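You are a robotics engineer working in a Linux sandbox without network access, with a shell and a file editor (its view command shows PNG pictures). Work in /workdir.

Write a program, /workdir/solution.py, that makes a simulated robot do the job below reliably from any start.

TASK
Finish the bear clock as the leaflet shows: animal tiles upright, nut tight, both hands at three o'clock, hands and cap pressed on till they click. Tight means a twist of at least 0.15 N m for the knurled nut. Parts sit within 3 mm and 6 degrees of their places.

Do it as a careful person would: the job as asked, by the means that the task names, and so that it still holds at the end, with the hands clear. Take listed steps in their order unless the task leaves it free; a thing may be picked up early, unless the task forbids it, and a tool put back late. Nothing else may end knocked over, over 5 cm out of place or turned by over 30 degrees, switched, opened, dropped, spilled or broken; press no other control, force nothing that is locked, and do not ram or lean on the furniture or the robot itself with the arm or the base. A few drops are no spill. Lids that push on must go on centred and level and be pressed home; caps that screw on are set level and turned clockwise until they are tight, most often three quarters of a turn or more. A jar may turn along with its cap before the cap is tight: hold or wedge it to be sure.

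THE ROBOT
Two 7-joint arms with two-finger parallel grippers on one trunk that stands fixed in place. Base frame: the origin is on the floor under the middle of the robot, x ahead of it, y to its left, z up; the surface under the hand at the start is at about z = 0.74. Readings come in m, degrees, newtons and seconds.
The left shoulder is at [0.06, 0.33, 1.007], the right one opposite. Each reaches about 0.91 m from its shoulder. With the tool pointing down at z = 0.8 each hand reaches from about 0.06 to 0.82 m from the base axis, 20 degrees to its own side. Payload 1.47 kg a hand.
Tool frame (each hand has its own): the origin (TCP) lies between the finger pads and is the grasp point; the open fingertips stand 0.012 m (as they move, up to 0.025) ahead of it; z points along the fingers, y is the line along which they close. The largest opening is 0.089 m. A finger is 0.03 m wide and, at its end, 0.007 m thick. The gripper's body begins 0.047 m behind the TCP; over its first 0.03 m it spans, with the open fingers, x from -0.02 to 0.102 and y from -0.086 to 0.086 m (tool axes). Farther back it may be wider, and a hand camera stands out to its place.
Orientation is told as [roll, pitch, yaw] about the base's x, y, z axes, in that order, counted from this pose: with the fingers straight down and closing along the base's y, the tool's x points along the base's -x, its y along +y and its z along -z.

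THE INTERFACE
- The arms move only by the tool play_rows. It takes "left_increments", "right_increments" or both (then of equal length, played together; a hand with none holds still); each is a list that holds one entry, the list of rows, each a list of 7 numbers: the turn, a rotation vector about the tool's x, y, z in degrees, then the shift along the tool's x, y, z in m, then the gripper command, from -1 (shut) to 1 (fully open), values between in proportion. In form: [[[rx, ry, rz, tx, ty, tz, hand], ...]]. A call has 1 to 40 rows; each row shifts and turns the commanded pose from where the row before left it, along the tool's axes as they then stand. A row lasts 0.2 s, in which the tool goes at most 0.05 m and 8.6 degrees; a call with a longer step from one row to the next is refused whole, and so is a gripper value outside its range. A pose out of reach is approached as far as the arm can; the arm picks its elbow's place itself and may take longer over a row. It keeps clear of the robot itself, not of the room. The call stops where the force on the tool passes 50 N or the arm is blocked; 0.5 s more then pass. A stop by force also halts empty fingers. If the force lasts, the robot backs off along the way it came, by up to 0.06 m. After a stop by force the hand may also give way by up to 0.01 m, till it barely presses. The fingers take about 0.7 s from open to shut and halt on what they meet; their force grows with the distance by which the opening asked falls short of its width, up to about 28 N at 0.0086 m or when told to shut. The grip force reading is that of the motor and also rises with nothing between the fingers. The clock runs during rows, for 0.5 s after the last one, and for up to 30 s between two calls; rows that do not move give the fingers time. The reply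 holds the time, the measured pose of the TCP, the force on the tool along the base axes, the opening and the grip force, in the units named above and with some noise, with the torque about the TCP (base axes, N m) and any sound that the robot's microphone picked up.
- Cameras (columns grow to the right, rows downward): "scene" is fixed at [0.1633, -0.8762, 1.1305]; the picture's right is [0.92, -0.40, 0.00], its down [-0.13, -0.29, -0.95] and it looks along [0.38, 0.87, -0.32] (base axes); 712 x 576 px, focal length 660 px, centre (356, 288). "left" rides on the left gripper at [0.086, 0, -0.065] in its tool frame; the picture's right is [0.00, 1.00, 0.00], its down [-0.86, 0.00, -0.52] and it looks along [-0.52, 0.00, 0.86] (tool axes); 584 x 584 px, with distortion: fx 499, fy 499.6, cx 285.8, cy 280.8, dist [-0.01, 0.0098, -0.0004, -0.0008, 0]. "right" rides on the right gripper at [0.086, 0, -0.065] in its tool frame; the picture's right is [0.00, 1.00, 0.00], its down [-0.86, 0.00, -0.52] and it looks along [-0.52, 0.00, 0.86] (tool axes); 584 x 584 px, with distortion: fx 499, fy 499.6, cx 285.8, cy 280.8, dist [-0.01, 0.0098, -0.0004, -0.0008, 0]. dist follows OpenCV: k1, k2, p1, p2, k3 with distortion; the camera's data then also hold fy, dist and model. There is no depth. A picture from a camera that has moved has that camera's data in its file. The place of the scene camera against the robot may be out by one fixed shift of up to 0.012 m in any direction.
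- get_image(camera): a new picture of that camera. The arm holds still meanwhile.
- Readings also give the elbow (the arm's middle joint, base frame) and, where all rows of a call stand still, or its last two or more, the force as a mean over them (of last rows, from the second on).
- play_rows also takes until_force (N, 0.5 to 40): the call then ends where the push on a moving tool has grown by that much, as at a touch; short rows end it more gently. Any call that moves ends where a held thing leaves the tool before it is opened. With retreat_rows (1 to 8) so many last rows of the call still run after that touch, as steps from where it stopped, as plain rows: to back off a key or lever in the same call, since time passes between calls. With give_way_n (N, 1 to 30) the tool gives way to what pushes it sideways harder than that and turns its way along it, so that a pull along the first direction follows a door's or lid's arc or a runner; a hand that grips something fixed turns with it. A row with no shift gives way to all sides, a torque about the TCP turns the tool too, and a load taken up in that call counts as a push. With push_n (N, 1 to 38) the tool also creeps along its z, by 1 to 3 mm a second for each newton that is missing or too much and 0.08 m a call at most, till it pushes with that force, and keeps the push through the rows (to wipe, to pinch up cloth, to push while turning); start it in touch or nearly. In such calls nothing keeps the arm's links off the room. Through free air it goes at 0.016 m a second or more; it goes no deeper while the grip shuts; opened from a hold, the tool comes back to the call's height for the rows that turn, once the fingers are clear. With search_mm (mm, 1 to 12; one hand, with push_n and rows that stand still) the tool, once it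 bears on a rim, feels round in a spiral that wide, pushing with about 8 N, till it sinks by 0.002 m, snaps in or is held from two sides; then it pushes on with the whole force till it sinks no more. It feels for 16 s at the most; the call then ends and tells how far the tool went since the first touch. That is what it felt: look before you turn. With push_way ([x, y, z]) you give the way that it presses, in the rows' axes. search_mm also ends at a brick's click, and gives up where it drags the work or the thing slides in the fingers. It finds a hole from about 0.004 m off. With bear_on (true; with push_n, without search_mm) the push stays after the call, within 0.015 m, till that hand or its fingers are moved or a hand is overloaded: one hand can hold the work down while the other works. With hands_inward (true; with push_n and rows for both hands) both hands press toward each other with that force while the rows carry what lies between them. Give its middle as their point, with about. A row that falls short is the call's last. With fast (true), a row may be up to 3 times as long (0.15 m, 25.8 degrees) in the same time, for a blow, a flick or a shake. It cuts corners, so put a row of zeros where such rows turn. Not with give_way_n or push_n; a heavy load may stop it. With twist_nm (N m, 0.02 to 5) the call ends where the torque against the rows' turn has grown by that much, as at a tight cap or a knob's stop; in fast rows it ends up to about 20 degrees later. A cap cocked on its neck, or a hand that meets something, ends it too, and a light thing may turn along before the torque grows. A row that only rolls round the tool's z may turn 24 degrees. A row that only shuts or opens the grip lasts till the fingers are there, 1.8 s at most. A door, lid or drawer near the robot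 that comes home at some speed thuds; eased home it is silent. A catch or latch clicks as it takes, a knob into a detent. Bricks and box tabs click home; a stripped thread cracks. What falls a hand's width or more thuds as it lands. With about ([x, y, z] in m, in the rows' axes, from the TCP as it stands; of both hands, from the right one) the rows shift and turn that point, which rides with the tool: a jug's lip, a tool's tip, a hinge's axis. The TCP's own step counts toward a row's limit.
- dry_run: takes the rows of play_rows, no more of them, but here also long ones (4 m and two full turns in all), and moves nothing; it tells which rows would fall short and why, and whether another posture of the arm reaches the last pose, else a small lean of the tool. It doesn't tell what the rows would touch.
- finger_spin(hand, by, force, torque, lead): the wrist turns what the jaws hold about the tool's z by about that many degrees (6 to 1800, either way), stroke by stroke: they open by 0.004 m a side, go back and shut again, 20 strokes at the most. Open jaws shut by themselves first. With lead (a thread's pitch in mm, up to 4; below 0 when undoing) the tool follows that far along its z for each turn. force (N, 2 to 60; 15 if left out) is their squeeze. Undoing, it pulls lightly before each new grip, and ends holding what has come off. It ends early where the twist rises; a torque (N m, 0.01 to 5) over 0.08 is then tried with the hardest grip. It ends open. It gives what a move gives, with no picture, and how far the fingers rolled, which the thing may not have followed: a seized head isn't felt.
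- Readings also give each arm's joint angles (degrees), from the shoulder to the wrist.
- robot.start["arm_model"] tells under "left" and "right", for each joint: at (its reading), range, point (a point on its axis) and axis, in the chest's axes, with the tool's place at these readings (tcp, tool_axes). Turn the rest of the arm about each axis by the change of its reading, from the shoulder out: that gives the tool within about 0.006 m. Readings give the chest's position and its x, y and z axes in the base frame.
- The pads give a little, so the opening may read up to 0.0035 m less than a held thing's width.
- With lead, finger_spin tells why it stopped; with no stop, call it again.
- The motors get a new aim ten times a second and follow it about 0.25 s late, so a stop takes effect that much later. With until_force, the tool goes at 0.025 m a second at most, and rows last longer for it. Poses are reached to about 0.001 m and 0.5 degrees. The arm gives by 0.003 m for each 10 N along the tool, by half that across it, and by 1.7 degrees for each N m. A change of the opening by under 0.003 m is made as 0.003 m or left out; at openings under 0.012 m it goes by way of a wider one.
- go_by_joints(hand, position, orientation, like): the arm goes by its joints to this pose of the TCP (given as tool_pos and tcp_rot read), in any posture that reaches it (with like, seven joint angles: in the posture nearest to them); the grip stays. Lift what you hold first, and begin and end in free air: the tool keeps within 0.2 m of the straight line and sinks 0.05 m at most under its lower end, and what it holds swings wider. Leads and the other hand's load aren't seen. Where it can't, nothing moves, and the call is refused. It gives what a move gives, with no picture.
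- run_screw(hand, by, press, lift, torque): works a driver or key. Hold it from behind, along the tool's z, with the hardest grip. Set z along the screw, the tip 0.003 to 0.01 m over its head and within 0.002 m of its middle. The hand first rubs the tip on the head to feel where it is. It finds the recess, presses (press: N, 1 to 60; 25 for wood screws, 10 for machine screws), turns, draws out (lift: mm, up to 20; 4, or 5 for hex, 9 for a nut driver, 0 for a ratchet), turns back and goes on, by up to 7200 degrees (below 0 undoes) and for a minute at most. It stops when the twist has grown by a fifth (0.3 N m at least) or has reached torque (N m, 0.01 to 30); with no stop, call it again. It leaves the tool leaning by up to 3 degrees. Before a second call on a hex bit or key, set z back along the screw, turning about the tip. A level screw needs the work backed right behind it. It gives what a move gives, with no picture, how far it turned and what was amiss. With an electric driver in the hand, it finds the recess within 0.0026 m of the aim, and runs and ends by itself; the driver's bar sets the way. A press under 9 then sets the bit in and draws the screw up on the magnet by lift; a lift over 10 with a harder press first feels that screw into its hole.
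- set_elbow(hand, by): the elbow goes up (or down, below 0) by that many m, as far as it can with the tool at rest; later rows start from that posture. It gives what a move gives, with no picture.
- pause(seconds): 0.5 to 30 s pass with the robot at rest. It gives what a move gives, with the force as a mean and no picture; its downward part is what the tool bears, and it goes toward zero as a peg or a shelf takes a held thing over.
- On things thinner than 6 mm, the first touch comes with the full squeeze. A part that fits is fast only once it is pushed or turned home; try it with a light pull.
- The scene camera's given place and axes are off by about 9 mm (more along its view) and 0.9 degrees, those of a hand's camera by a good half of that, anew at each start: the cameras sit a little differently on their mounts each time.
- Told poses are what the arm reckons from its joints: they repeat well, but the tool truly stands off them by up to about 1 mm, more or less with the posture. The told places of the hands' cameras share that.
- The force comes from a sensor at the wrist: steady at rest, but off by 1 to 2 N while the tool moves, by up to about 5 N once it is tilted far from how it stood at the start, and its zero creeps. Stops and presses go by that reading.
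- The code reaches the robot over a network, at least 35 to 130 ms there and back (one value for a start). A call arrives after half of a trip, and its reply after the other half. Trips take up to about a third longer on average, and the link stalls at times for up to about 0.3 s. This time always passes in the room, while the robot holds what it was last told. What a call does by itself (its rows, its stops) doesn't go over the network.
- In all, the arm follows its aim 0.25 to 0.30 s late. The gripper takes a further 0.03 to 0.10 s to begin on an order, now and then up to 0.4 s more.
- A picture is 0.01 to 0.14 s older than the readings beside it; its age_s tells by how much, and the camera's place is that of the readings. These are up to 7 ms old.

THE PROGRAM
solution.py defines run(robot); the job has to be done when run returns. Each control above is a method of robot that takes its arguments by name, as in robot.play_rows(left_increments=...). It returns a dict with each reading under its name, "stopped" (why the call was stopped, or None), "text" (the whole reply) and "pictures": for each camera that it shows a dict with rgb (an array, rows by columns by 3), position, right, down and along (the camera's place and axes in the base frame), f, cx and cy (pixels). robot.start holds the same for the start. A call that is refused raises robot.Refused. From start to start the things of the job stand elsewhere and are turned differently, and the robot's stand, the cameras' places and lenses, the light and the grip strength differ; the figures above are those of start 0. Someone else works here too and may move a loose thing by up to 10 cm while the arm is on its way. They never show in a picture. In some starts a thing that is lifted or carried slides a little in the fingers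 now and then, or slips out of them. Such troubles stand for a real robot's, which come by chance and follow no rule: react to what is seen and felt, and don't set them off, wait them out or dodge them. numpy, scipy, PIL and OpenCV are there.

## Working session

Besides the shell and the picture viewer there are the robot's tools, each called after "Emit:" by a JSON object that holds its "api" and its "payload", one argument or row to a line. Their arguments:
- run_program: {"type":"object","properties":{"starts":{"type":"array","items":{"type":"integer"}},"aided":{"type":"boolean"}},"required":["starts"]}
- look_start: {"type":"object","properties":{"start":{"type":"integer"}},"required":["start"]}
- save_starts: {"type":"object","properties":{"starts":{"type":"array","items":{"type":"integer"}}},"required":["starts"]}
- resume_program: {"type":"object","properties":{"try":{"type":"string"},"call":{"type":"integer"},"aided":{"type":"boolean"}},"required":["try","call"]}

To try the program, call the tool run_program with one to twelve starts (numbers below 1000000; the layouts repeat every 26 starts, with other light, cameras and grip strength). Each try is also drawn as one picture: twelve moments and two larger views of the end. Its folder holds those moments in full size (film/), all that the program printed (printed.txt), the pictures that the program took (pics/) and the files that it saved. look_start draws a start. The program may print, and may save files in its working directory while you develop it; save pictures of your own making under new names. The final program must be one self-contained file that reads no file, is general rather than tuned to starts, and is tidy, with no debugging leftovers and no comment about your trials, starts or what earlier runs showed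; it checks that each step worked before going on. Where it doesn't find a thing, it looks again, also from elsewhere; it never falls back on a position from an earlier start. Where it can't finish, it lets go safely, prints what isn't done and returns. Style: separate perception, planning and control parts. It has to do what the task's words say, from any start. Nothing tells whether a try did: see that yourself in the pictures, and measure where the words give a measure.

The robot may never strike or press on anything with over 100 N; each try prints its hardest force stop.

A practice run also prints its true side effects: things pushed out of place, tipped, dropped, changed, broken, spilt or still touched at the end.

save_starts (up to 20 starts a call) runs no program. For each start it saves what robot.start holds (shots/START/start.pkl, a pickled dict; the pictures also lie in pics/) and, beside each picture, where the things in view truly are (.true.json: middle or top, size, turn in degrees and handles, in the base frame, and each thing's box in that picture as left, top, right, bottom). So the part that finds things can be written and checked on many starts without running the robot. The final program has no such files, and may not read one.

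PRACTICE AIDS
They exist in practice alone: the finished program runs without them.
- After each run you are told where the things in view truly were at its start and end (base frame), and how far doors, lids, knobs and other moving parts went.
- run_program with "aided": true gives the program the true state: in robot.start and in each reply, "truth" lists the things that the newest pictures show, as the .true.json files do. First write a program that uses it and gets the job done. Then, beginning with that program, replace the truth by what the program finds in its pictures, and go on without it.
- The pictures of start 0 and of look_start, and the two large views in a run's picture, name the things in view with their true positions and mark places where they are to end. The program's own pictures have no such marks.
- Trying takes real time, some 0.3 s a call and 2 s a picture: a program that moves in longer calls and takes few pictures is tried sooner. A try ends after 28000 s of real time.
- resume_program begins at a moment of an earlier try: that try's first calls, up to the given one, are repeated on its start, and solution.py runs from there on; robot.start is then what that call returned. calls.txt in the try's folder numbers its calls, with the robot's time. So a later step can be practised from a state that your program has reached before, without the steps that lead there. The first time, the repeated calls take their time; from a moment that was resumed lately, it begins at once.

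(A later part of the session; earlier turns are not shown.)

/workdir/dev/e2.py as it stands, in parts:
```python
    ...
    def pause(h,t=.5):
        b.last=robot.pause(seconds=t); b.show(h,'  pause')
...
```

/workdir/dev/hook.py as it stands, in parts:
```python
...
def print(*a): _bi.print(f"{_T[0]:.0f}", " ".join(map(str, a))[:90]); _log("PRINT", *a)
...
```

Emit:
{"api": "run_program", "payload": {
  "starts": [1021,1019]
}}

```text
start 1021: the program ran to its end; ended at 844 s after 387 calls; force stops 0; side effects: none; picture: runs/027_start1021/film.png
truly, at the start (base frame, m): cow hour tile middle [0.512, 0.069, 0.747], turned -120.0 degrees; flower tile middle [0.512, -0.163, 0.747], turned -171.0 degrees; flower tile middle [0.575, 0.24, 0.747], turned -27.0 degrees; hen hour tile middle [0.531, -0.258, 0.747], turned -86.0 degrees; flower tile middle [0.653, 0.136, 0.747], turned -63.0 degrees; piglet hour tile middle [0.659, -0.212, 0.747], turned -65.0 degrees; flower tile middle [0.559, 0.166, 0.747], turned -111.0 degrees; flower tile middle [0.682, -0.308, 0.747], turned -55.0 degrees; panda hour tile middle [0.735, 0.132, 0.747], turned -118.0 degrees; flower tile middle [0.738, -0.229, 0.747], turned 60.0 degrees; flower tile middle [0.839, 0.21, 0.747], turned -165.0 degrees; flower tile middle [0.794, -0.245, 0.747], turned -28.0 degrees; rosette middle [0.586, 0.409, 0.744], turned -136.0 degrees; knurled nut middle [0.727, 0.406, 0.746], turned 24.0 degrees; short clock hand middle [0.475, -0.43, 0.745], turned -69.0 degrees; long clock hand middle [0.622, -0.401, 0.745], turned 133.0 degrees
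truly, at the end (base frame, m): cow hour tile middle [0.684, -0.147, 0.772], turned -90.0 degrees; flower tile middle [0.631, -0.134, 0.772], turned 180.0 degrees; flower tile middle [0.592, 0.009, 0.772], turned -90.0 degrees; hen hour tile middle [0.788, -0.043, 0.772], turned -90.0 degrees; flower tile middle [0.63, 0.048, 0.772], turned -90.0 degrees; piglet hour tile middle [0.578, -0.043, 0.772], turned -90.0 degrees; flower tile middle [0.593, -0.096, 0.772], turned -90.0 degrees; flower tile middle [0.735, -0.134, 0.772], turned 0.0 degrees; panda hour tile middle [0.682, 0.062, 0.772], turned -90.0 degrees; flower tile middle [0.774, -0.095, 0.772], turned 90.0 degrees; flower tile middle [0.735, 0.048, 0.772], turned -180.0 degrees; flower tile middle [0.774, 0.009, 0.772], turned 0.0 degrees; rosette middle [0.682, -0.043, 0.774], turned 180.0 degrees; knurled nut middle [0.683, -0.043, 0.785], turned -54.0 degrees; short clock hand middle [0.683, -0.064, 0.797], turned -89.0 degrees; long clock hand middle [0.716, -0.044, 0.808], turned -91.0 degrees
844 The clock is finished.
sim time 843.9 calls 387

start 1019: the program ran to its end; ended at 685 s after 344 calls; force stops 0; side effects: none; picture: runs/027_start1019/film.png
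truly, at the start (base frame, m): cow hour tile middle [0.482, 0.125, 0.747], turned -81.0 degrees; flower tile middle [0.463, -0.132, 0.747], turned -150.0 degrees; flower tile middle [0.547, 0.227, 0.747], turned -159.0 degrees; hen hour tile middle [0.499, -0.256, 0.747], turned 22.0 degrees; flower tile middle [0.748, 0.253, 0.747], turned 132.0 degrees; piglet hour tile middle [0.75, -0.159, 0.747], turned -35.0 degrees; flower tile middle [0.655, 0.288, 0.747], turned -13.0 degrees; flower tile middle [0.618, -0.122, 0.747], turned 120.0 degrees; panda hour tile middle [0.812, 0.229, 0.747], turned -127.0 degrees; flower tile middle [0.702, -0.214, 0.747], turned 152.0 degrees; flower tile middle [0.736, 0.352, 0.747], turned -165.0 degrees; flower tile middle [0.843, -0.236, 0.747], turned 74.0 degrees; rosette middle [0.432, 0.42, 0.744], turned -176.0 degrees; knurled nut middle [0.682, 0.417, 0.746], turned -43.0 degrees; short clock hand middle [0.708, -0.348, 0.745], turned 114.0 degrees; long clock hand middle [0.848, -0.313, 0.745], turned 144.0 degrees
truly, at the end (base frame, m): cow hour tile middle [0.683, -0.047, 0.772], turned -90.0 degrees; flower tile middle [0.63, -0.033, 0.772], turned 180.0 degrees; flower tile middle [0.592, 0.111, 0.772], turned -180.0 degrees; hen hour tile middle [0.788, 0.059, 0.772], turned -90.0 degrees; flower tile middle [0.631, 0.15, 0.772], turned 90.0 degrees; piglet hour tile middle [0.578, 0.059, 0.772], turned -90.0 degrees; flower tile middle [0.592, 0.006, 0.772], turned 0.0 degrees; flower tile middle [0.735, -0.032, 0.772], turned 90.0 degrees; panda hour tile middle [0.683, 0.164, 0.772], turned -90.0 degrees; flower tile middle [0.774, 0.006, 0.772], turned -180.0 degrees; flower tile middle [0.735,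 0.15, 0.772], turned -180.0 degrees; flower tile middle [0.773, 0.112, 0.772], turned 90.0 degrees; rosette middle [0.682, 0.058, 0.774], turned 135.0 degrees; knurled nut middle [0.683, 0.059, 0.785], turned -83.0 degrees; short clock hand middle [0.682, 0.038, 0.797], turned -90.0 degrees; long clock hand middle [0.715, 0.06, 0.808], turned -88.0 degrees
685 The clock is finished.
sim time 684.6 calls 344
```

```bash
cd /workdir; cat > dev/pv.py <<'EOF'
import sys,glob,cv2,numpy as np,re
run=sys.argv[1]; a,n=int(sys.argv[2]),int(sys.argv[3]); cols=int(sys.argv[4]); sc=float(sys.argv[5])
calls=[l.split() for l in open(run+'/calls.txt')]; gi=[int(c[0]) for c in calls if c[-1]=='get_image']
fs=[f for f in sorted(glob.glob(run+'/pics/*.png')) if not f.split('/')[-1].startswith('000')]
assert len(fs)==len(gi),(len(fs),len(gi))
ims=[]
for c,f in [(c,f) for c,f in zip(gi,fs) if c>=a][:n]:
    im=cv2.resize(cv2.imread(f),None,fx=sc,fy=sc,interpolation=cv2.INTER_AREA); cv2.putText(im,f'#{c} {f.split("/")[-1][:-4]}',(4,18),0,.6,(0,255,255),2); ims.append(im)
while len(ims)%cols: ims.append(ims[0]*0)
cv2.imwrite('out/a.png',np.vstack([np.hstack(ims[i:i+cols]) for i in range(0,len(ims),cols)]))
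EOF
python dev/pv.py runs/026_start1021 344 12 4 0.6
```

```text
(no output)
```

View /workdir/out/a.png

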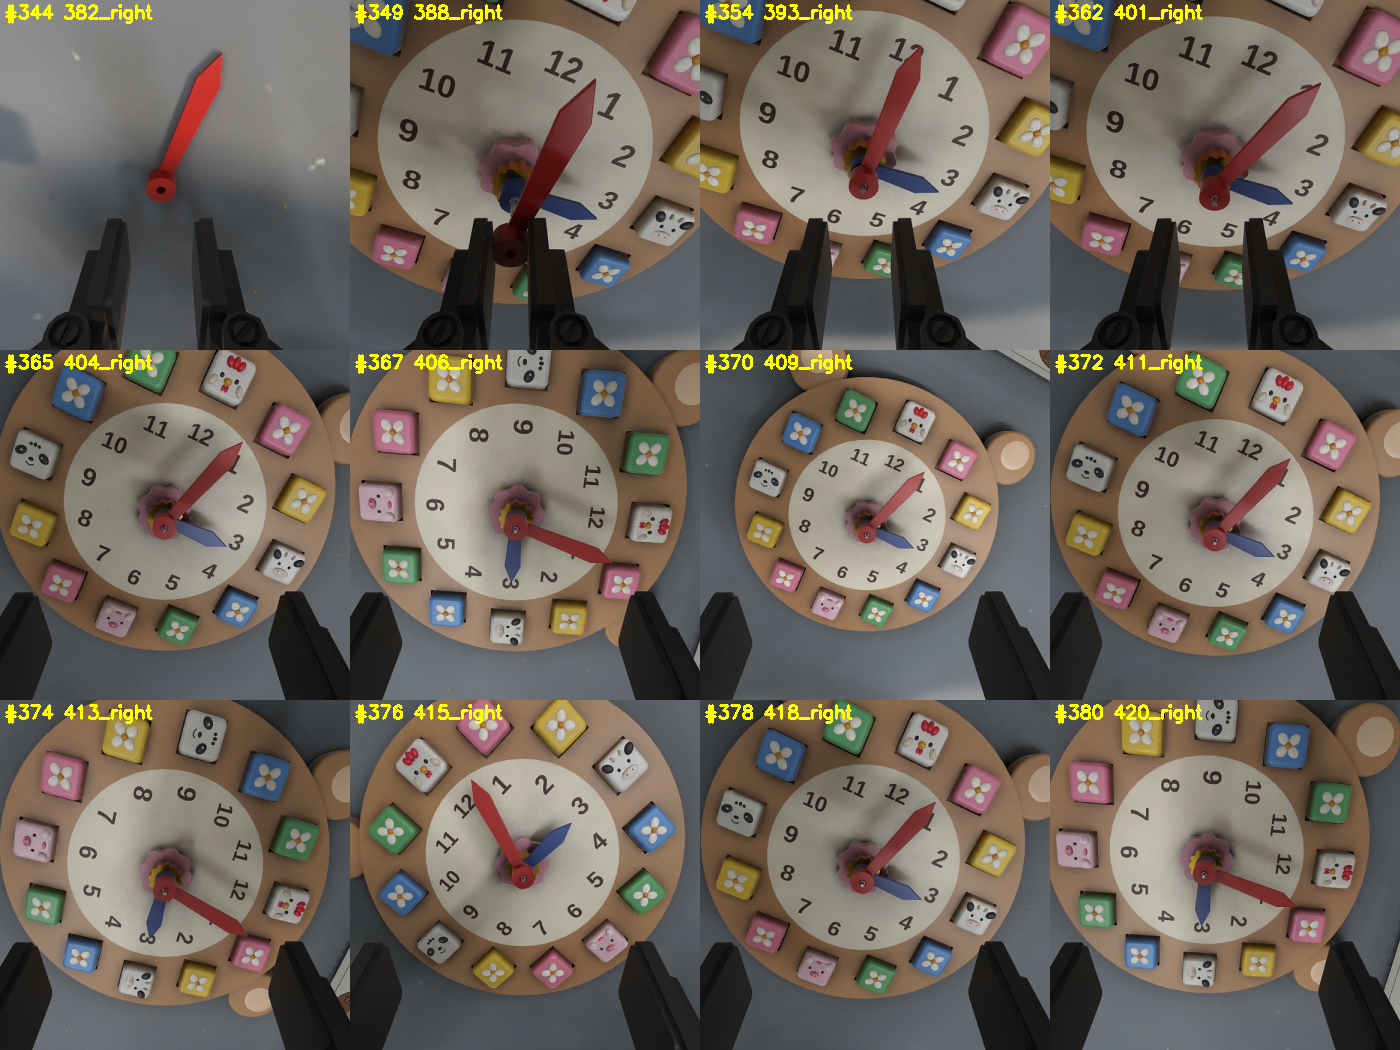

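```bash
cd /workdir; cat > solution.py <<'EOF'
def run(robot):
    s = robot.start
    print({k: v for k, v in s.items() if k.startswith("right") and "joint" not in k and "elbow" not in k or k in ("heard", "stopped")})
    robot.get_image(camera="right")
EOF
```

```text
(no output)
```

Emit:
{"api": "resume_program", "payload": {
  "try": "runs/026_start1021",
  "call": 358
}}

```text
start 1021: the program ran to its end; ended at 771 s after 1 calls; force stops 0; side effects: bc minute is still touched; picture: runs/028_start1021/film.png
truly, at the start (base frame, m): cow hour tile middle [0.512, 0.069, 0.747], turned -120.0 degrees; flower tile middle [0.512, -0.163, 0.747], turned -171.0 degrees; flower tile middle [0.575, 0.24, 0.747], turned -27.0 degrees; hen hour tile middle [0.531, -0.258, 0.747], turned -86.0 degrees; flower tile middle [0.653, 0.136, 0.747], turned -63.0 degrees; piglet hour tile middle [0.659, -0.212, 0.747], turned -65.0 degrees; flower tile middle [0.559, 0.166, 0.747], turned -111.0 degrees; flower tile middle [0.682, -0.308, 0.747], turned -55.0 degrees; panda hour tile middle [0.735, 0.132, 0.747], turned -118.0 degrees; flower tile middle [0.738, -0.229, 0.747], turned 60.0 degrees; flower tile middle [0.839, 0.21, 0.747], turned -165.0 degrees; flower tile middle [0.794, -0.245, 0.747], turned -28.0 degrees; rosette middle [0.586, 0.409, 0.744], turned -136.0 degrees; knurled nut middle [0.727, 0.406, 0.746], turned 24.0 degrees; short clock hand middle [0.475, -0.43, 0.745], turned -69.0 degrees; long clock hand middle [0.622, -0.401, 0.745], turned 133.0 degrees
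truly, at the end (base frame, m): cow hour tile middle [0.683, -0.147, 0.772], turned -90.0 degrees; flower tile middle [0.631, -0.134, 0.772], turned -180.0 degrees; flower tile middle [0.592, 0.011, 0.772], turned -90.0 degrees; hen hour tile middle [0.789, -0.043, 0.772], turned -90.0 degrees; flower tile middle [0.631, 0.048, 0.772], turned -90.0 degrees; piglet hour tile middle [0.578, -0.043, 0.772], turned -90.0 degrees; flower tile middle [0.593, -0.095, 0.772], turned -90.0 degrees; flower tile middle [0.736, -0.133, 0.772], turned 0.0 degrees; panda hour tile middle [0.683, 0.063, 0.772], turned -90.0 degrees; flower tile middle [0.775, -0.095, 0.772], turned 90.0 degrees; flower tile middle [0.736, 0.048, 0.772], turned 180.0 degrees; flower tile middle [0.774, 0.011, 0.772], turned 0.0 degrees; rosette middle [0.683, -0.042, 0.774], turned 180.0 degrees; knurled nut middle [0.683, -0.042, 0.785], turned -57.0 degrees; short clock hand middle [0.683, -0.063, 0.797], turned -90.0 degrees; long clock hand middle [0.715, -0.052, 0.807], turned -108.0 degrees
{'stopped': None, 'right_tool_pos': [0.6834, -0.0422, 0.838], 'right_tcp_rot': [-0.5, -0.2, -158.1], 'right_force': [-8.5, -5.0, 17.4], 'right_mean force': [-6.68, -3.93, 13.6], 'right_moment': [-0.17, 0.14, -0.01], 'right_width': 0.0085, 'right_finger_force': 0.0, 'heard': 'snap'}
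```

Emit:
{"api": "resume_program", "payload": {
  "try": "runs/026_start1021",
  "call": 357
}}

```text
start 1021: the program ran to its end; ended at 769 s after 1 calls; force stops 0; side effects: bc minute is still touched; picture: runs/029_start1021/film.png
truly, at the start (base frame, m): cow hour tile middle [0.512, 0.069, 0.747], turned -120.0 degrees; flower tile middle [0.512, -0.163, 0.747], turned -171.0 degrees; flower tile middle [0.575, 0.24, 0.747], turned -27.0 degrees; hen hour tile middle [0.531, -0.258, 0.747], turned -86.0 degrees; flower tile middle [0.653, 0.136, 0.747], turned -63.0 degrees; piglet hour tile middle [0.659, -0.212, 0.747], turned -65.0 degrees; flower tile middle [0.559, 0.166, 0.747], turned -111.0 degrees; flower tile middle [0.682, -0.308, 0.747], turned -55.0 degrees; panda hour tile middle [0.735, 0.132, 0.747], turned -118.0 degrees; flower tile middle [0.738, -0.229, 0.747], turned 60.0 degrees; flower tile middle [0.839, 0.21, 0.747], turned -165.0 degrees; flower tile middle [0.794, -0.245, 0.747], turned -28.0 degrees; rosette middle [0.586, 0.409, 0.744], turned -136.0 degrees; knurled nut middle [0.727, 0.406, 0.746], turned 24.0 degrees; short clock hand middle [0.475, -0.43, 0.745], turned -69.0 degrees; long clock hand middle [0.622, -0.401, 0.745], turned 133.0 degrees
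truly, at the end (base frame, m): cow hour tile middle [0.683, -0.147, 0.772], turned -90.0 degrees; flower tile middle [0.631, -0.134, 0.772], turned -180.0 degrees; flower tile middle [0.592, 0.011, 0.772], turned -90.0 degrees; hen hour tile middle [0.789, -0.043, 0.772], turned -90.0 degrees; flower tile middle [0.631, 0.048, 0.772], turned -90.0 degrees; piglet hour tile middle [0.578, -0.043, 0.772], turned -90.0 degrees; flower tile middle [0.593, -0.095, 0.772], turned -90.0 degrees; flower tile middle [0.736, -0.133, 0.772], turned 0.0 degrees; panda hour tile middle [0.683, 0.063, 0.772], turned -90.0 degrees; flower tile middle [0.775, -0.095, 0.772], turned 90.0 degrees; flower tile middle [0.736, 0.048, 0.772], turned 180.0 degrees; flower tile middle [0.774, 0.011, 0.772], turned 0.0 degrees; rosette middle [0.683, -0.042, 0.774], turned 180.0 degrees; knurled nut middle [0.683, -0.042, 0.785], turned -57.0 degrees; short clock hand middle [0.683, -0.063, 0.797], turned -90.0 degrees; long clock hand middle [0.715, -0.053, 0.808], turned -109.0 degrees
{'stopped': "stopped in row 5 (right hand): the force on the tool changed by as much as was asked; the commanded pose now lies on the row's line, as far along as the tool got", 'right_tool_pos': [0.6834, -0.0424, 0.8395], 'right_tcp_rot': [-0.7, -0.5, -158.0], 'right_force': [-0.4, -0.1, 0.7], 'right_moment': [0.0, -0.05, -0.01], 'right_width': 0.0085, 'right_finger_force': 0.0}
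```

Emit:
{"api": "resume_program", "payload": {
  "try": "runs/026_start1021",
  "call": 356
}}

```text
start 1021: the program ran to its end; ended at 768 s after 1 calls; force stops 0; side effects: none; picture: runs/030_start1021/film.png
truly, at the start (base frame, m): cow hour tile middle [0.512, 0.069, 0.747], turned -120.0 degrees; flower tile middle [0.512, -0.163, 0.747], turned -171.0 degrees; flower tile middle [0.575, 0.24, 0.747], turned -27.0 degrees; hen hour tile middle [0.531, -0.258, 0.747], turned -86.0 degrees; flower tile middle [0.653, 0.136, 0.747], turned -63.0 degrees; piglet hour tile middle [0.659, -0.212, 0.747], turned -65.0 degrees; flower tile middle [0.559, 0.166, 0.747], turned -111.0 degrees; flower tile middle [0.682, -0.308, 0.747], turned -55.0 degrees; panda hour tile middle [0.735, 0.132, 0.747], turned -118.0 degrees; flower tile middle [0.738, -0.229, 0.747], turned 60.0 degrees; flower tile middle [0.839, 0.21, 0.747], turned -165.0 degrees; flower tile middle [0.794, -0.245, 0.747], turned -28.0 degrees; rosette middle [0.586, 0.409, 0.744], turned -136.0 degrees; knurled nut middle [0.727, 0.406, 0.746], turned 24.0 degrees; short clock hand middle [0.475, -0.43, 0.745], turned -69.0 degrees; long clock hand middle [0.622, -0.401, 0.745], turned 133.0 degrees
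truly, at the end (base frame, m): cow hour tile middle [0.683, -0.147, 0.772], turned -90.0 degrees; flower tile middle [0.631, -0.134, 0.772], turned -180.0 degrees; flower tile middle [0.592, 0.011, 0.772], turned -90.0 degrees; hen hour tile middle [0.789, -0.043, 0.772], turned -90.0 degrees; flower tile middle [0.631, 0.048, 0.772], turned -90.0 degrees; piglet hour tile middle [0.578, -0.043, 0.772], turned -90.0 degrees; flower tile middle [0.593, -0.095, 0.772], turned -90.0 degrees; flower tile middle [0.736, -0.133, 0.772], turned 0.0 degrees; panda hour tile middle [0.683, 0.063, 0.772], turned -90.0 degrees; flower tile middle [0.775, -0.095, 0.772], turned 90.0 degrees; flower tile middle [0.736, 0.048, 0.772], turned 180.0 degrees; flower tile middle [0.774, 0.011, 0.772], turned 0.0 degrees; rosette middle [0.683, -0.042, 0.774], turned 180.0 degrees; knurled nut middle [0.683, -0.042, 0.785], turned -57.0 degrees; short clock hand middle [0.683, -0.063, 0.797], turned -90.0 degrees; long clock hand middle [0.714, -0.053, 0.806], turned -110.0 degrees
{'stopped': None, 'right_tool_pos': [0.6832, -0.0424, 0.8437], 'right_tcp_rot': [-0.7, -0.4, -158.0], 'right_force': [-0.3, -0.1, 0.1], 'right_moment': [0.02, -0.04, -0.01], 'right_width': 0.0085, 'right_finger_force': 0.0}
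```

```bash
cd /workdir; n=$(grep -c . runs/026_start1019/calls.txt); python dev/pv.py runs/026_start1019 312 12 4 0.5
```

```text
(no output)
```

View /workdir/out/a.png

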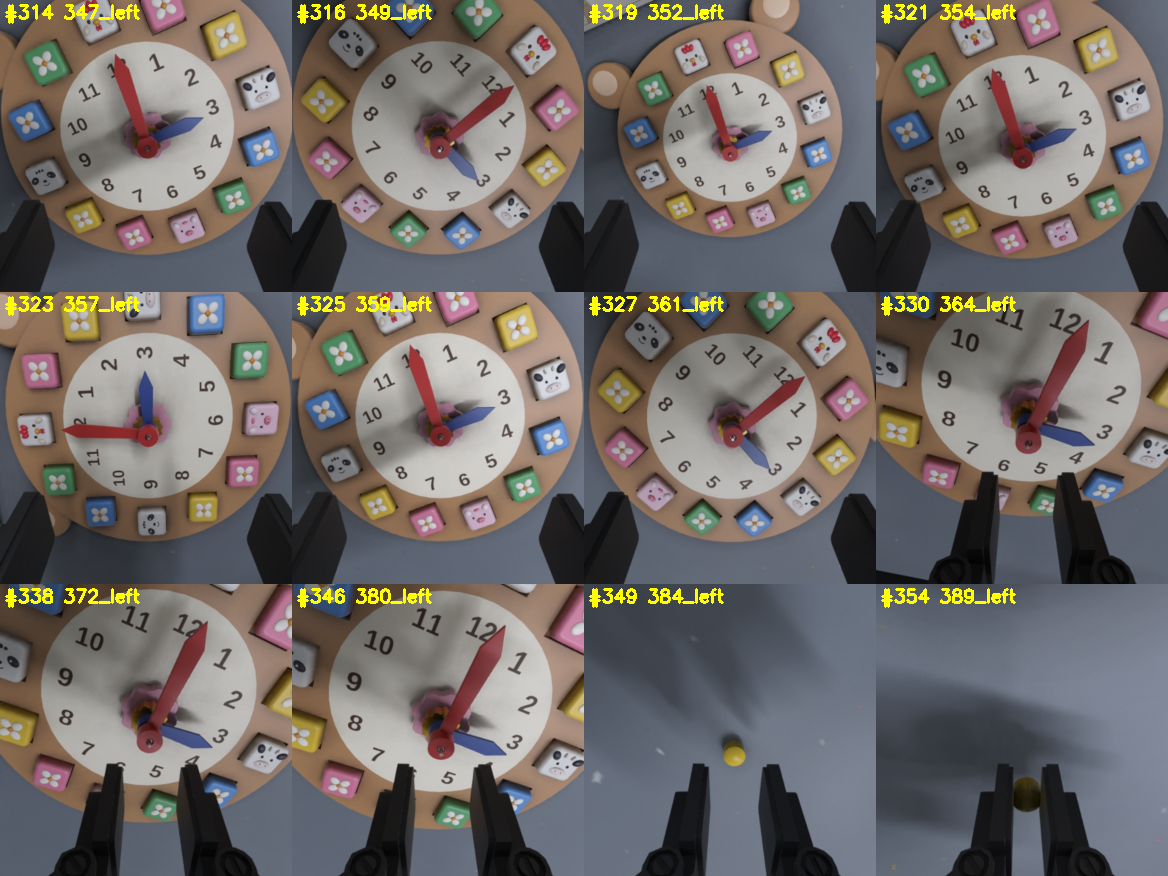

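```bash
cd /workdir; cat > solution.py <<'EOF'
def run(robot):
    for _ in range(8):
        robot.get_image(camera="right")
        robot.pause(seconds=0.7)
EOF
```

```text
(no output)
```

Emit:
{"api": "resume_program", "payload": {
  "try": "runs/026_start1021",
  "call": 354
}}

```text
start 1021: the program ran to its end; ended at 777 s after 16 calls; force stops 0; side effects: none; picture: runs/031_start1021/film.png
truly, at the start (base frame, m): cow hour tile middle [0.512, 0.069, 0.747], turned -120.0 degrees; flower tile middle [0.512, -0.163, 0.747], turned -171.0 degrees; flower tile middle [0.575, 0.24, 0.747], turned -27.0 degrees; hen hour tile middle [0.531, -0.258, 0.747], turned -86.0 degrees; flower tile middle [0.653, 0.136, 0.747], turned -63.0 degrees; piglet hour tile middle [0.659, -0.212, 0.747], turned -65.0 degrees; flower tile middle [0.559, 0.166, 0.747], turned -111.0 degrees; flower tile middle [0.682, -0.308, 0.747], turned -55.0 degrees; panda hour tile middle [0.735, 0.132, 0.747], turned -118.0 degrees; flower tile middle [0.738, -0.229, 0.747], turned 60.0 degrees; flower tile middle [0.839, 0.21, 0.747], turned -165.0 degrees; flower tile middle [0.794, -0.245, 0.747], turned -28.0 degrees; rosette middle [0.586, 0.409, 0.744], turned -136.0 degrees; knurled nut middle [0.727, 0.406, 0.746], turned 24.0 degrees; short clock hand middle [0.475, -0.43, 0.745], turned -69.0 degrees; long clock hand middle [0.622, -0.401, 0.745], turned 133.0 degrees
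truly, at the end (base frame, m): cow hour tile middle [0.683, -0.147, 0.772], turned -90.0 degrees; flower tile middle [0.631, -0.134, 0.772], turned -180.0 degrees; flower tile middle [0.592, 0.011, 0.772], turned -90.0 degrees; hen hour tile middle [0.789, -0.043, 0.772], turned -90.0 degrees; flower tile middle [0.631, 0.048, 0.772], turned -90.0 degrees; piglet hour tile middle [0.578, -0.043, 0.772], turned -90.0 degrees; flower tile middle [0.593, -0.095, 0.772], turned -90.0 degrees; flower tile middle [0.736, -0.133, 0.772], turned 0.0 degrees; panda hour tile middle [0.683, 0.063, 0.772], turned -90.0 degrees; flower tile middle [0.775, -0.095, 0.772], turned 90.0 degrees; flower tile middle [0.736, 0.048, 0.772], turned 180.0 degrees; flower tile middle [0.774, 0.011, 0.772], turned 0.0 degrees; rosette middle [0.683, -0.042, 0.774], turned 180.0 degrees; knurled nut middle [0.683, -0.042, 0.785], turned -57.0 degrees; short clock hand middle [0.683, -0.063, 0.797], turned -90.0 degrees; long clock hand middle [0.716, -0.042, 0.806], turned -90.0 degrees
```

```bash
cd /workdir; cat > solution.py <<'EOF'
def run(robot):
    g = 2 * 0.0088 / 0.089 - 1
    r = robot.play_rows(right_increments=[[[0, 0, 0, 0, 0, 0, g]]])
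    robot.get_image(camera="right")
    z = r["right_tool_pos"][2]
    for d in (z - 0.8637, 0.008, 0.005, 0.004, 0.003):
        r = robot.play_rows(right_increments=[[[0, 0, 0, 0, 0, d, g], [0, 0, 0, 0, 0, 0, g]]])
        print(r["right_tool_pos"], r["right_force"], r["stopped"])
        robot.get_image(camera="right")
    for _ in range(2):
        r = robot.play_rows(right_increments=[[[0, 0, 0, 0, 0, 0.0022, g]]], until_force=3)
        print(r["right_tool_pos"], r["right_force"], bool(r["stopped"]))
        robot.get_image(camera="right")
EOF
```

```text
(no output)
```

Emit:
{"api": "resume_program", "payload": {
  "try": "runs/026_start1021",
  "call": 354
}}

```text
start 1021: the program ran to its end; ended at 774 s after 16 calls; force stops 0; side effects: bc minute is still touched; picture: runs/032_start1021/film.png
truly, at the start (base frame, m): cow hour tile middle [0.512, 0.069, 0.747], turned -120.0 degrees; flower tile middle [0.512, -0.163, 0.747], turned -171.0 degrees; flower tile middle [0.575, 0.24, 0.747], turned -27.0 degrees; hen hour tile middle [0.531, -0.258, 0.747], turned -86.0 degrees; flower tile middle [0.653, 0.136, 0.747], turned -63.0 degrees; piglet hour tile middle [0.659, -0.212, 0.747], turned -65.0 degrees; flower tile middle [0.559, 0.166, 0.747], turned -111.0 degrees; flower tile middle [0.682, -0.308, 0.747], turned -55.0 degrees; panda hour tile middle [0.735, 0.132, 0.747], turned -118.0 degrees; flower tile middle [0.738, -0.229, 0.747], turned 60.0 degrees; flower tile middle [0.839, 0.21, 0.747], turned -165.0 degrees; flower tile middle [0.794, -0.245, 0.747], turned -28.0 degrees; rosette middle [0.586, 0.409, 0.744], turned -136.0 degrees; knurled nut middle [0.727, 0.406, 0.746], turned 24.0 degrees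; short clock hand middle [0.475, -0.43, 0.745], turned -69.0 degrees; long clock hand middle [0.622, -0.401, 0.745], turned 133.0 degrees
truly, at the end (base frame, m): cow hour tile middle [0.683, -0.147, 0.772], turned -90.0 degrees; flower tile middle [0.631, -0.134, 0.772], turned -180.0 degrees; flower tile middle [0.592, 0.011, 0.772], turned -90.0 degrees; hen hour tile middle [0.789, -0.043, 0.772], turned -90.0 degrees; flower tile middle [0.631, 0.048, 0.772], turned -90.0 degrees; piglet hour tile middle [0.578, -0.043, 0.772], turned -90.0 degrees; flower tile middle [0.593, -0.095, 0.772], turned -90.0 degrees; flower tile middle [0.736, -0.133, 0.772], turned 0.0 degrees; panda hour tile middle [0.683, 0.063, 0.772], turned -90.0 degrees; flower tile middle [0.775, -0.095, 0.772], turned 90.0 degrees; flower tile middle [0.736, 0.048, 0.772], turned 180.0 degrees; flower tile middle [0.774, 0.011, 0.772], turned 0.0 degrees; rosette middle [0.683, -0.042, 0.774], turned 180.0 degrees; knurled nut middle [0.683, -0.042, 0.785], turned -57.0 degrees; short clock hand middle [0.683, -0.063, 0.797], turned -90.0 degrees; long clock hand middle [0.716, -0.043, 0.808], turned -90.0 degrees
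[0.6823, -0.0425, 0.8636] [-0.1, 0.0, 0.1] None
[0.6819, -0.0423, 0.8553] [-0.2, -0.1, -0.1] None
[0.6821, -0.0422, 0.8504] [-0.1, 0.1, -0.1] None
[0.6819, -0.0422, 0.8463] [-0.4, -0.1, -0.2] None
[0.6822, -0.0423, 0.8434] [-0.3, -0.1, 0.1] None
[0.6818, -0.0422, 0.8414] [-0.3, -0.1, 0.0] False
[0.6819, -0.042, 0.8393] [-0.2, 0.2, 0.8] False
```

```bash
cd /workdir; python - <<'EOF'
import glob,cv2,numpy as np
fs=sorted(glob.glob('runs/032_start1021/pics/*right.png'))[-8:]
ims=[cv2.resize(cv2.imread(f),None,fx=.55,fy=.55,interpolation=cv2.INTER_AREA) for f in fs]
cv2.imwrite('out/a.png',np.vstack([np.hstack(ims[:4]),np.hstack(ims[4:])]))
EOF
```

```text
(no output)
```

View /workdir/out/a.png

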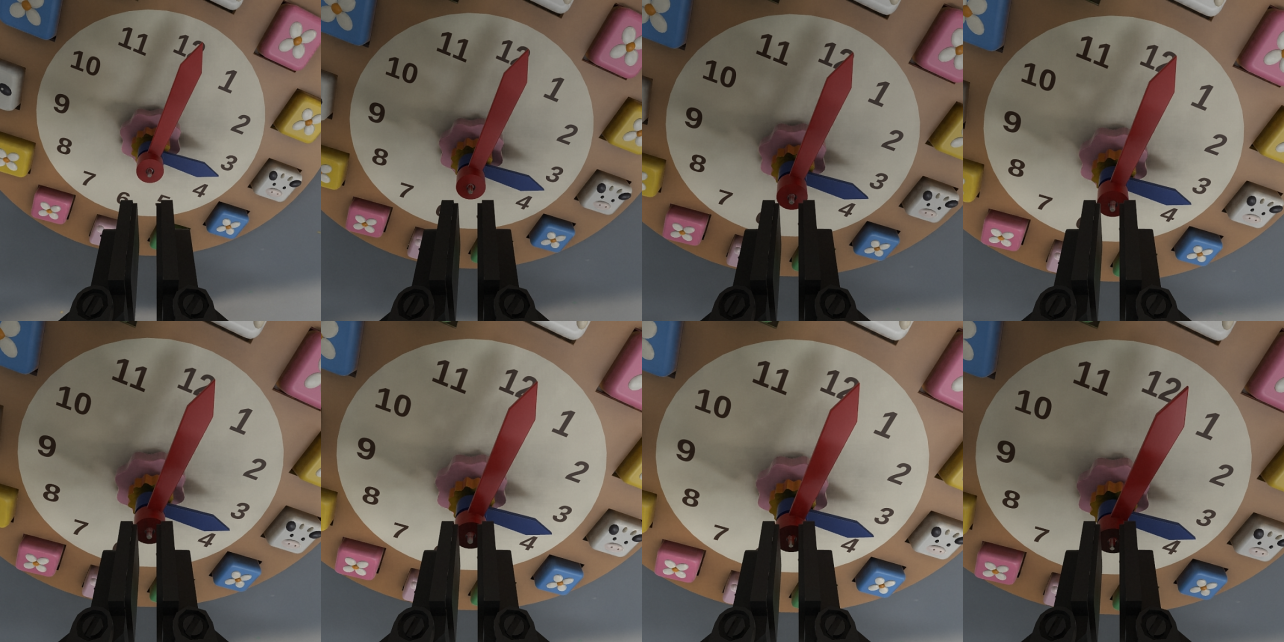

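```bash
cd /workdir; cat > solution.py <<'EOF'
def run(robot):
    g = 2 * 0.0088 / 0.089 - 1
    r = robot.play_rows(right_increments=[[[0, 0, 0, 0, 0, 0, g]]])
    z = r["right_tool_pos"][2]
    for end in (0.8557, 0.8497, 0.8467, 0.8447, 0.8437, 0.8427, 0.8417, 0.8407):
        d = z - end
        r = robot.play_rows(right_increments=[[[0, 0, 0, 0, 0, d, g], [0, 0, 0, 0, 0, 0, g]]])
        print(r["right_tool_pos"], r["stopped"])
        robot.get_image(camera="right")
        robot.play_rows(right_increments=[[[0, 0, 0, 0, 0, -d / 4, g]] * 4])
EOF
```

```text
(no output)
```

Emit:
{"api": "resume_program", "payload": {
  "try": "runs/026_start1021",
  "call": 354
}}

```text
start 1021: the program ran to its end; ended at 789 s after 25 calls; force stops 0; side effects: none; picture: runs/033_start1021/film.png
truly, at the start (base frame, m): cow hour tile middle [0.512, 0.069, 0.747], turned -120.0 degrees; flower tile middle [0.512, -0.163, 0.747], turned -171.0 degrees; flower tile middle [0.575, 0.24, 0.747], turned -27.0 degrees; hen hour tile middle [0.531, -0.258, 0.747], turned -86.0 degrees; flower tile middle [0.653, 0.136, 0.747], turned -63.0 degrees; piglet hour tile middle [0.659, -0.212, 0.747], turned -65.0 degrees; flower tile middle [0.559, 0.166, 0.747], turned -111.0 degrees; flower tile middle [0.682, -0.308, 0.747], turned -55.0 degrees; panda hour tile middle [0.735, 0.132, 0.747], turned -118.0 degrees; flower tile middle [0.738, -0.229, 0.747], turned 60.0 degrees; flower tile middle [0.839, 0.21, 0.747], turned -165.0 degrees; flower tile middle [0.794, -0.245, 0.747], turned -28.0 degrees; rosette middle [0.586, 0.409, 0.744], turned -136.0 degrees; knurled nut middle [0.727, 0.406, 0.746], turned 24.0 degrees; short clock hand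 middle [0.475, -0.43, 0.745], turned -69.0 degrees; long clock hand middle [0.622, -0.401, 0.745], turned 133.0 degrees
truly, at the end (base frame, m): cow hour tile middle [0.683, -0.147, 0.772], turned -90.0 degrees; flower tile middle [0.631, -0.134, 0.772], turned -180.0 degrees; flower tile middle [0.592, 0.011, 0.772], turned -90.0 degrees; hen hour tile middle [0.789, -0.043, 0.772], turned -90.0 degrees; flower tile middle [0.631, 0.048, 0.772], turned -90.0 degrees; piglet hour tile middle [0.578, -0.043, 0.772], turned -90.0 degrees; flower tile middle [0.593, -0.095, 0.772], turned -90.0 degrees; flower tile middle [0.736, -0.133, 0.772], turned 0.0 degrees; panda hour tile middle [0.683, 0.063, 0.772], turned -90.0 degrees; flower tile middle [0.775, -0.095, 0.772], turned 90.0 degrees; flower tile middle [0.736, 0.048, 0.772], turned 180.0 degrees; flower tile middle [0.774, 0.011, 0.772], turned 0.0 degrees; rosette middle [0.683, -0.042, 0.774], turned 180.0 degrees; knurled nut middle [0.683, -0.042, 0.785], turned -57.0 degrees; short clock hand middle [0.683, -0.063, 0.797], turned -90.0 degrees; long clock hand middle [0.716, -0.043, 0.808], turned -92.0 degrees
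[0.6816, -0.0424, 0.8546] None
[0.6818, -0.0428, 0.8489] None
[0.6817, -0.0427, 0.8468] None
[0.6816, -0.0422, 0.8445] None
[0.6818, -0.043, 0.8432] None
[0.6814, -0.0424, 0.8419] None
[0.6815, -0.0426, 0.841] None
[0.6817, -0.0427, 0.8406] None
```

```bash
cd /workdir; python - <<'EOF'
import glob,cv2,numpy as np
fs=sorted(glob.glob('runs/033_start1021/pics/*right.png'))[-8:]
ims=[cv2.resize(cv2.imread(f)[:450,130:500],None,fx=.45,fy=.45,interpolation=cv2.INTER_AREA) for f in fs]
cv2.imwrite('out/a.png',np.hstack(ims))
EOF
```

```text
(no output)
```

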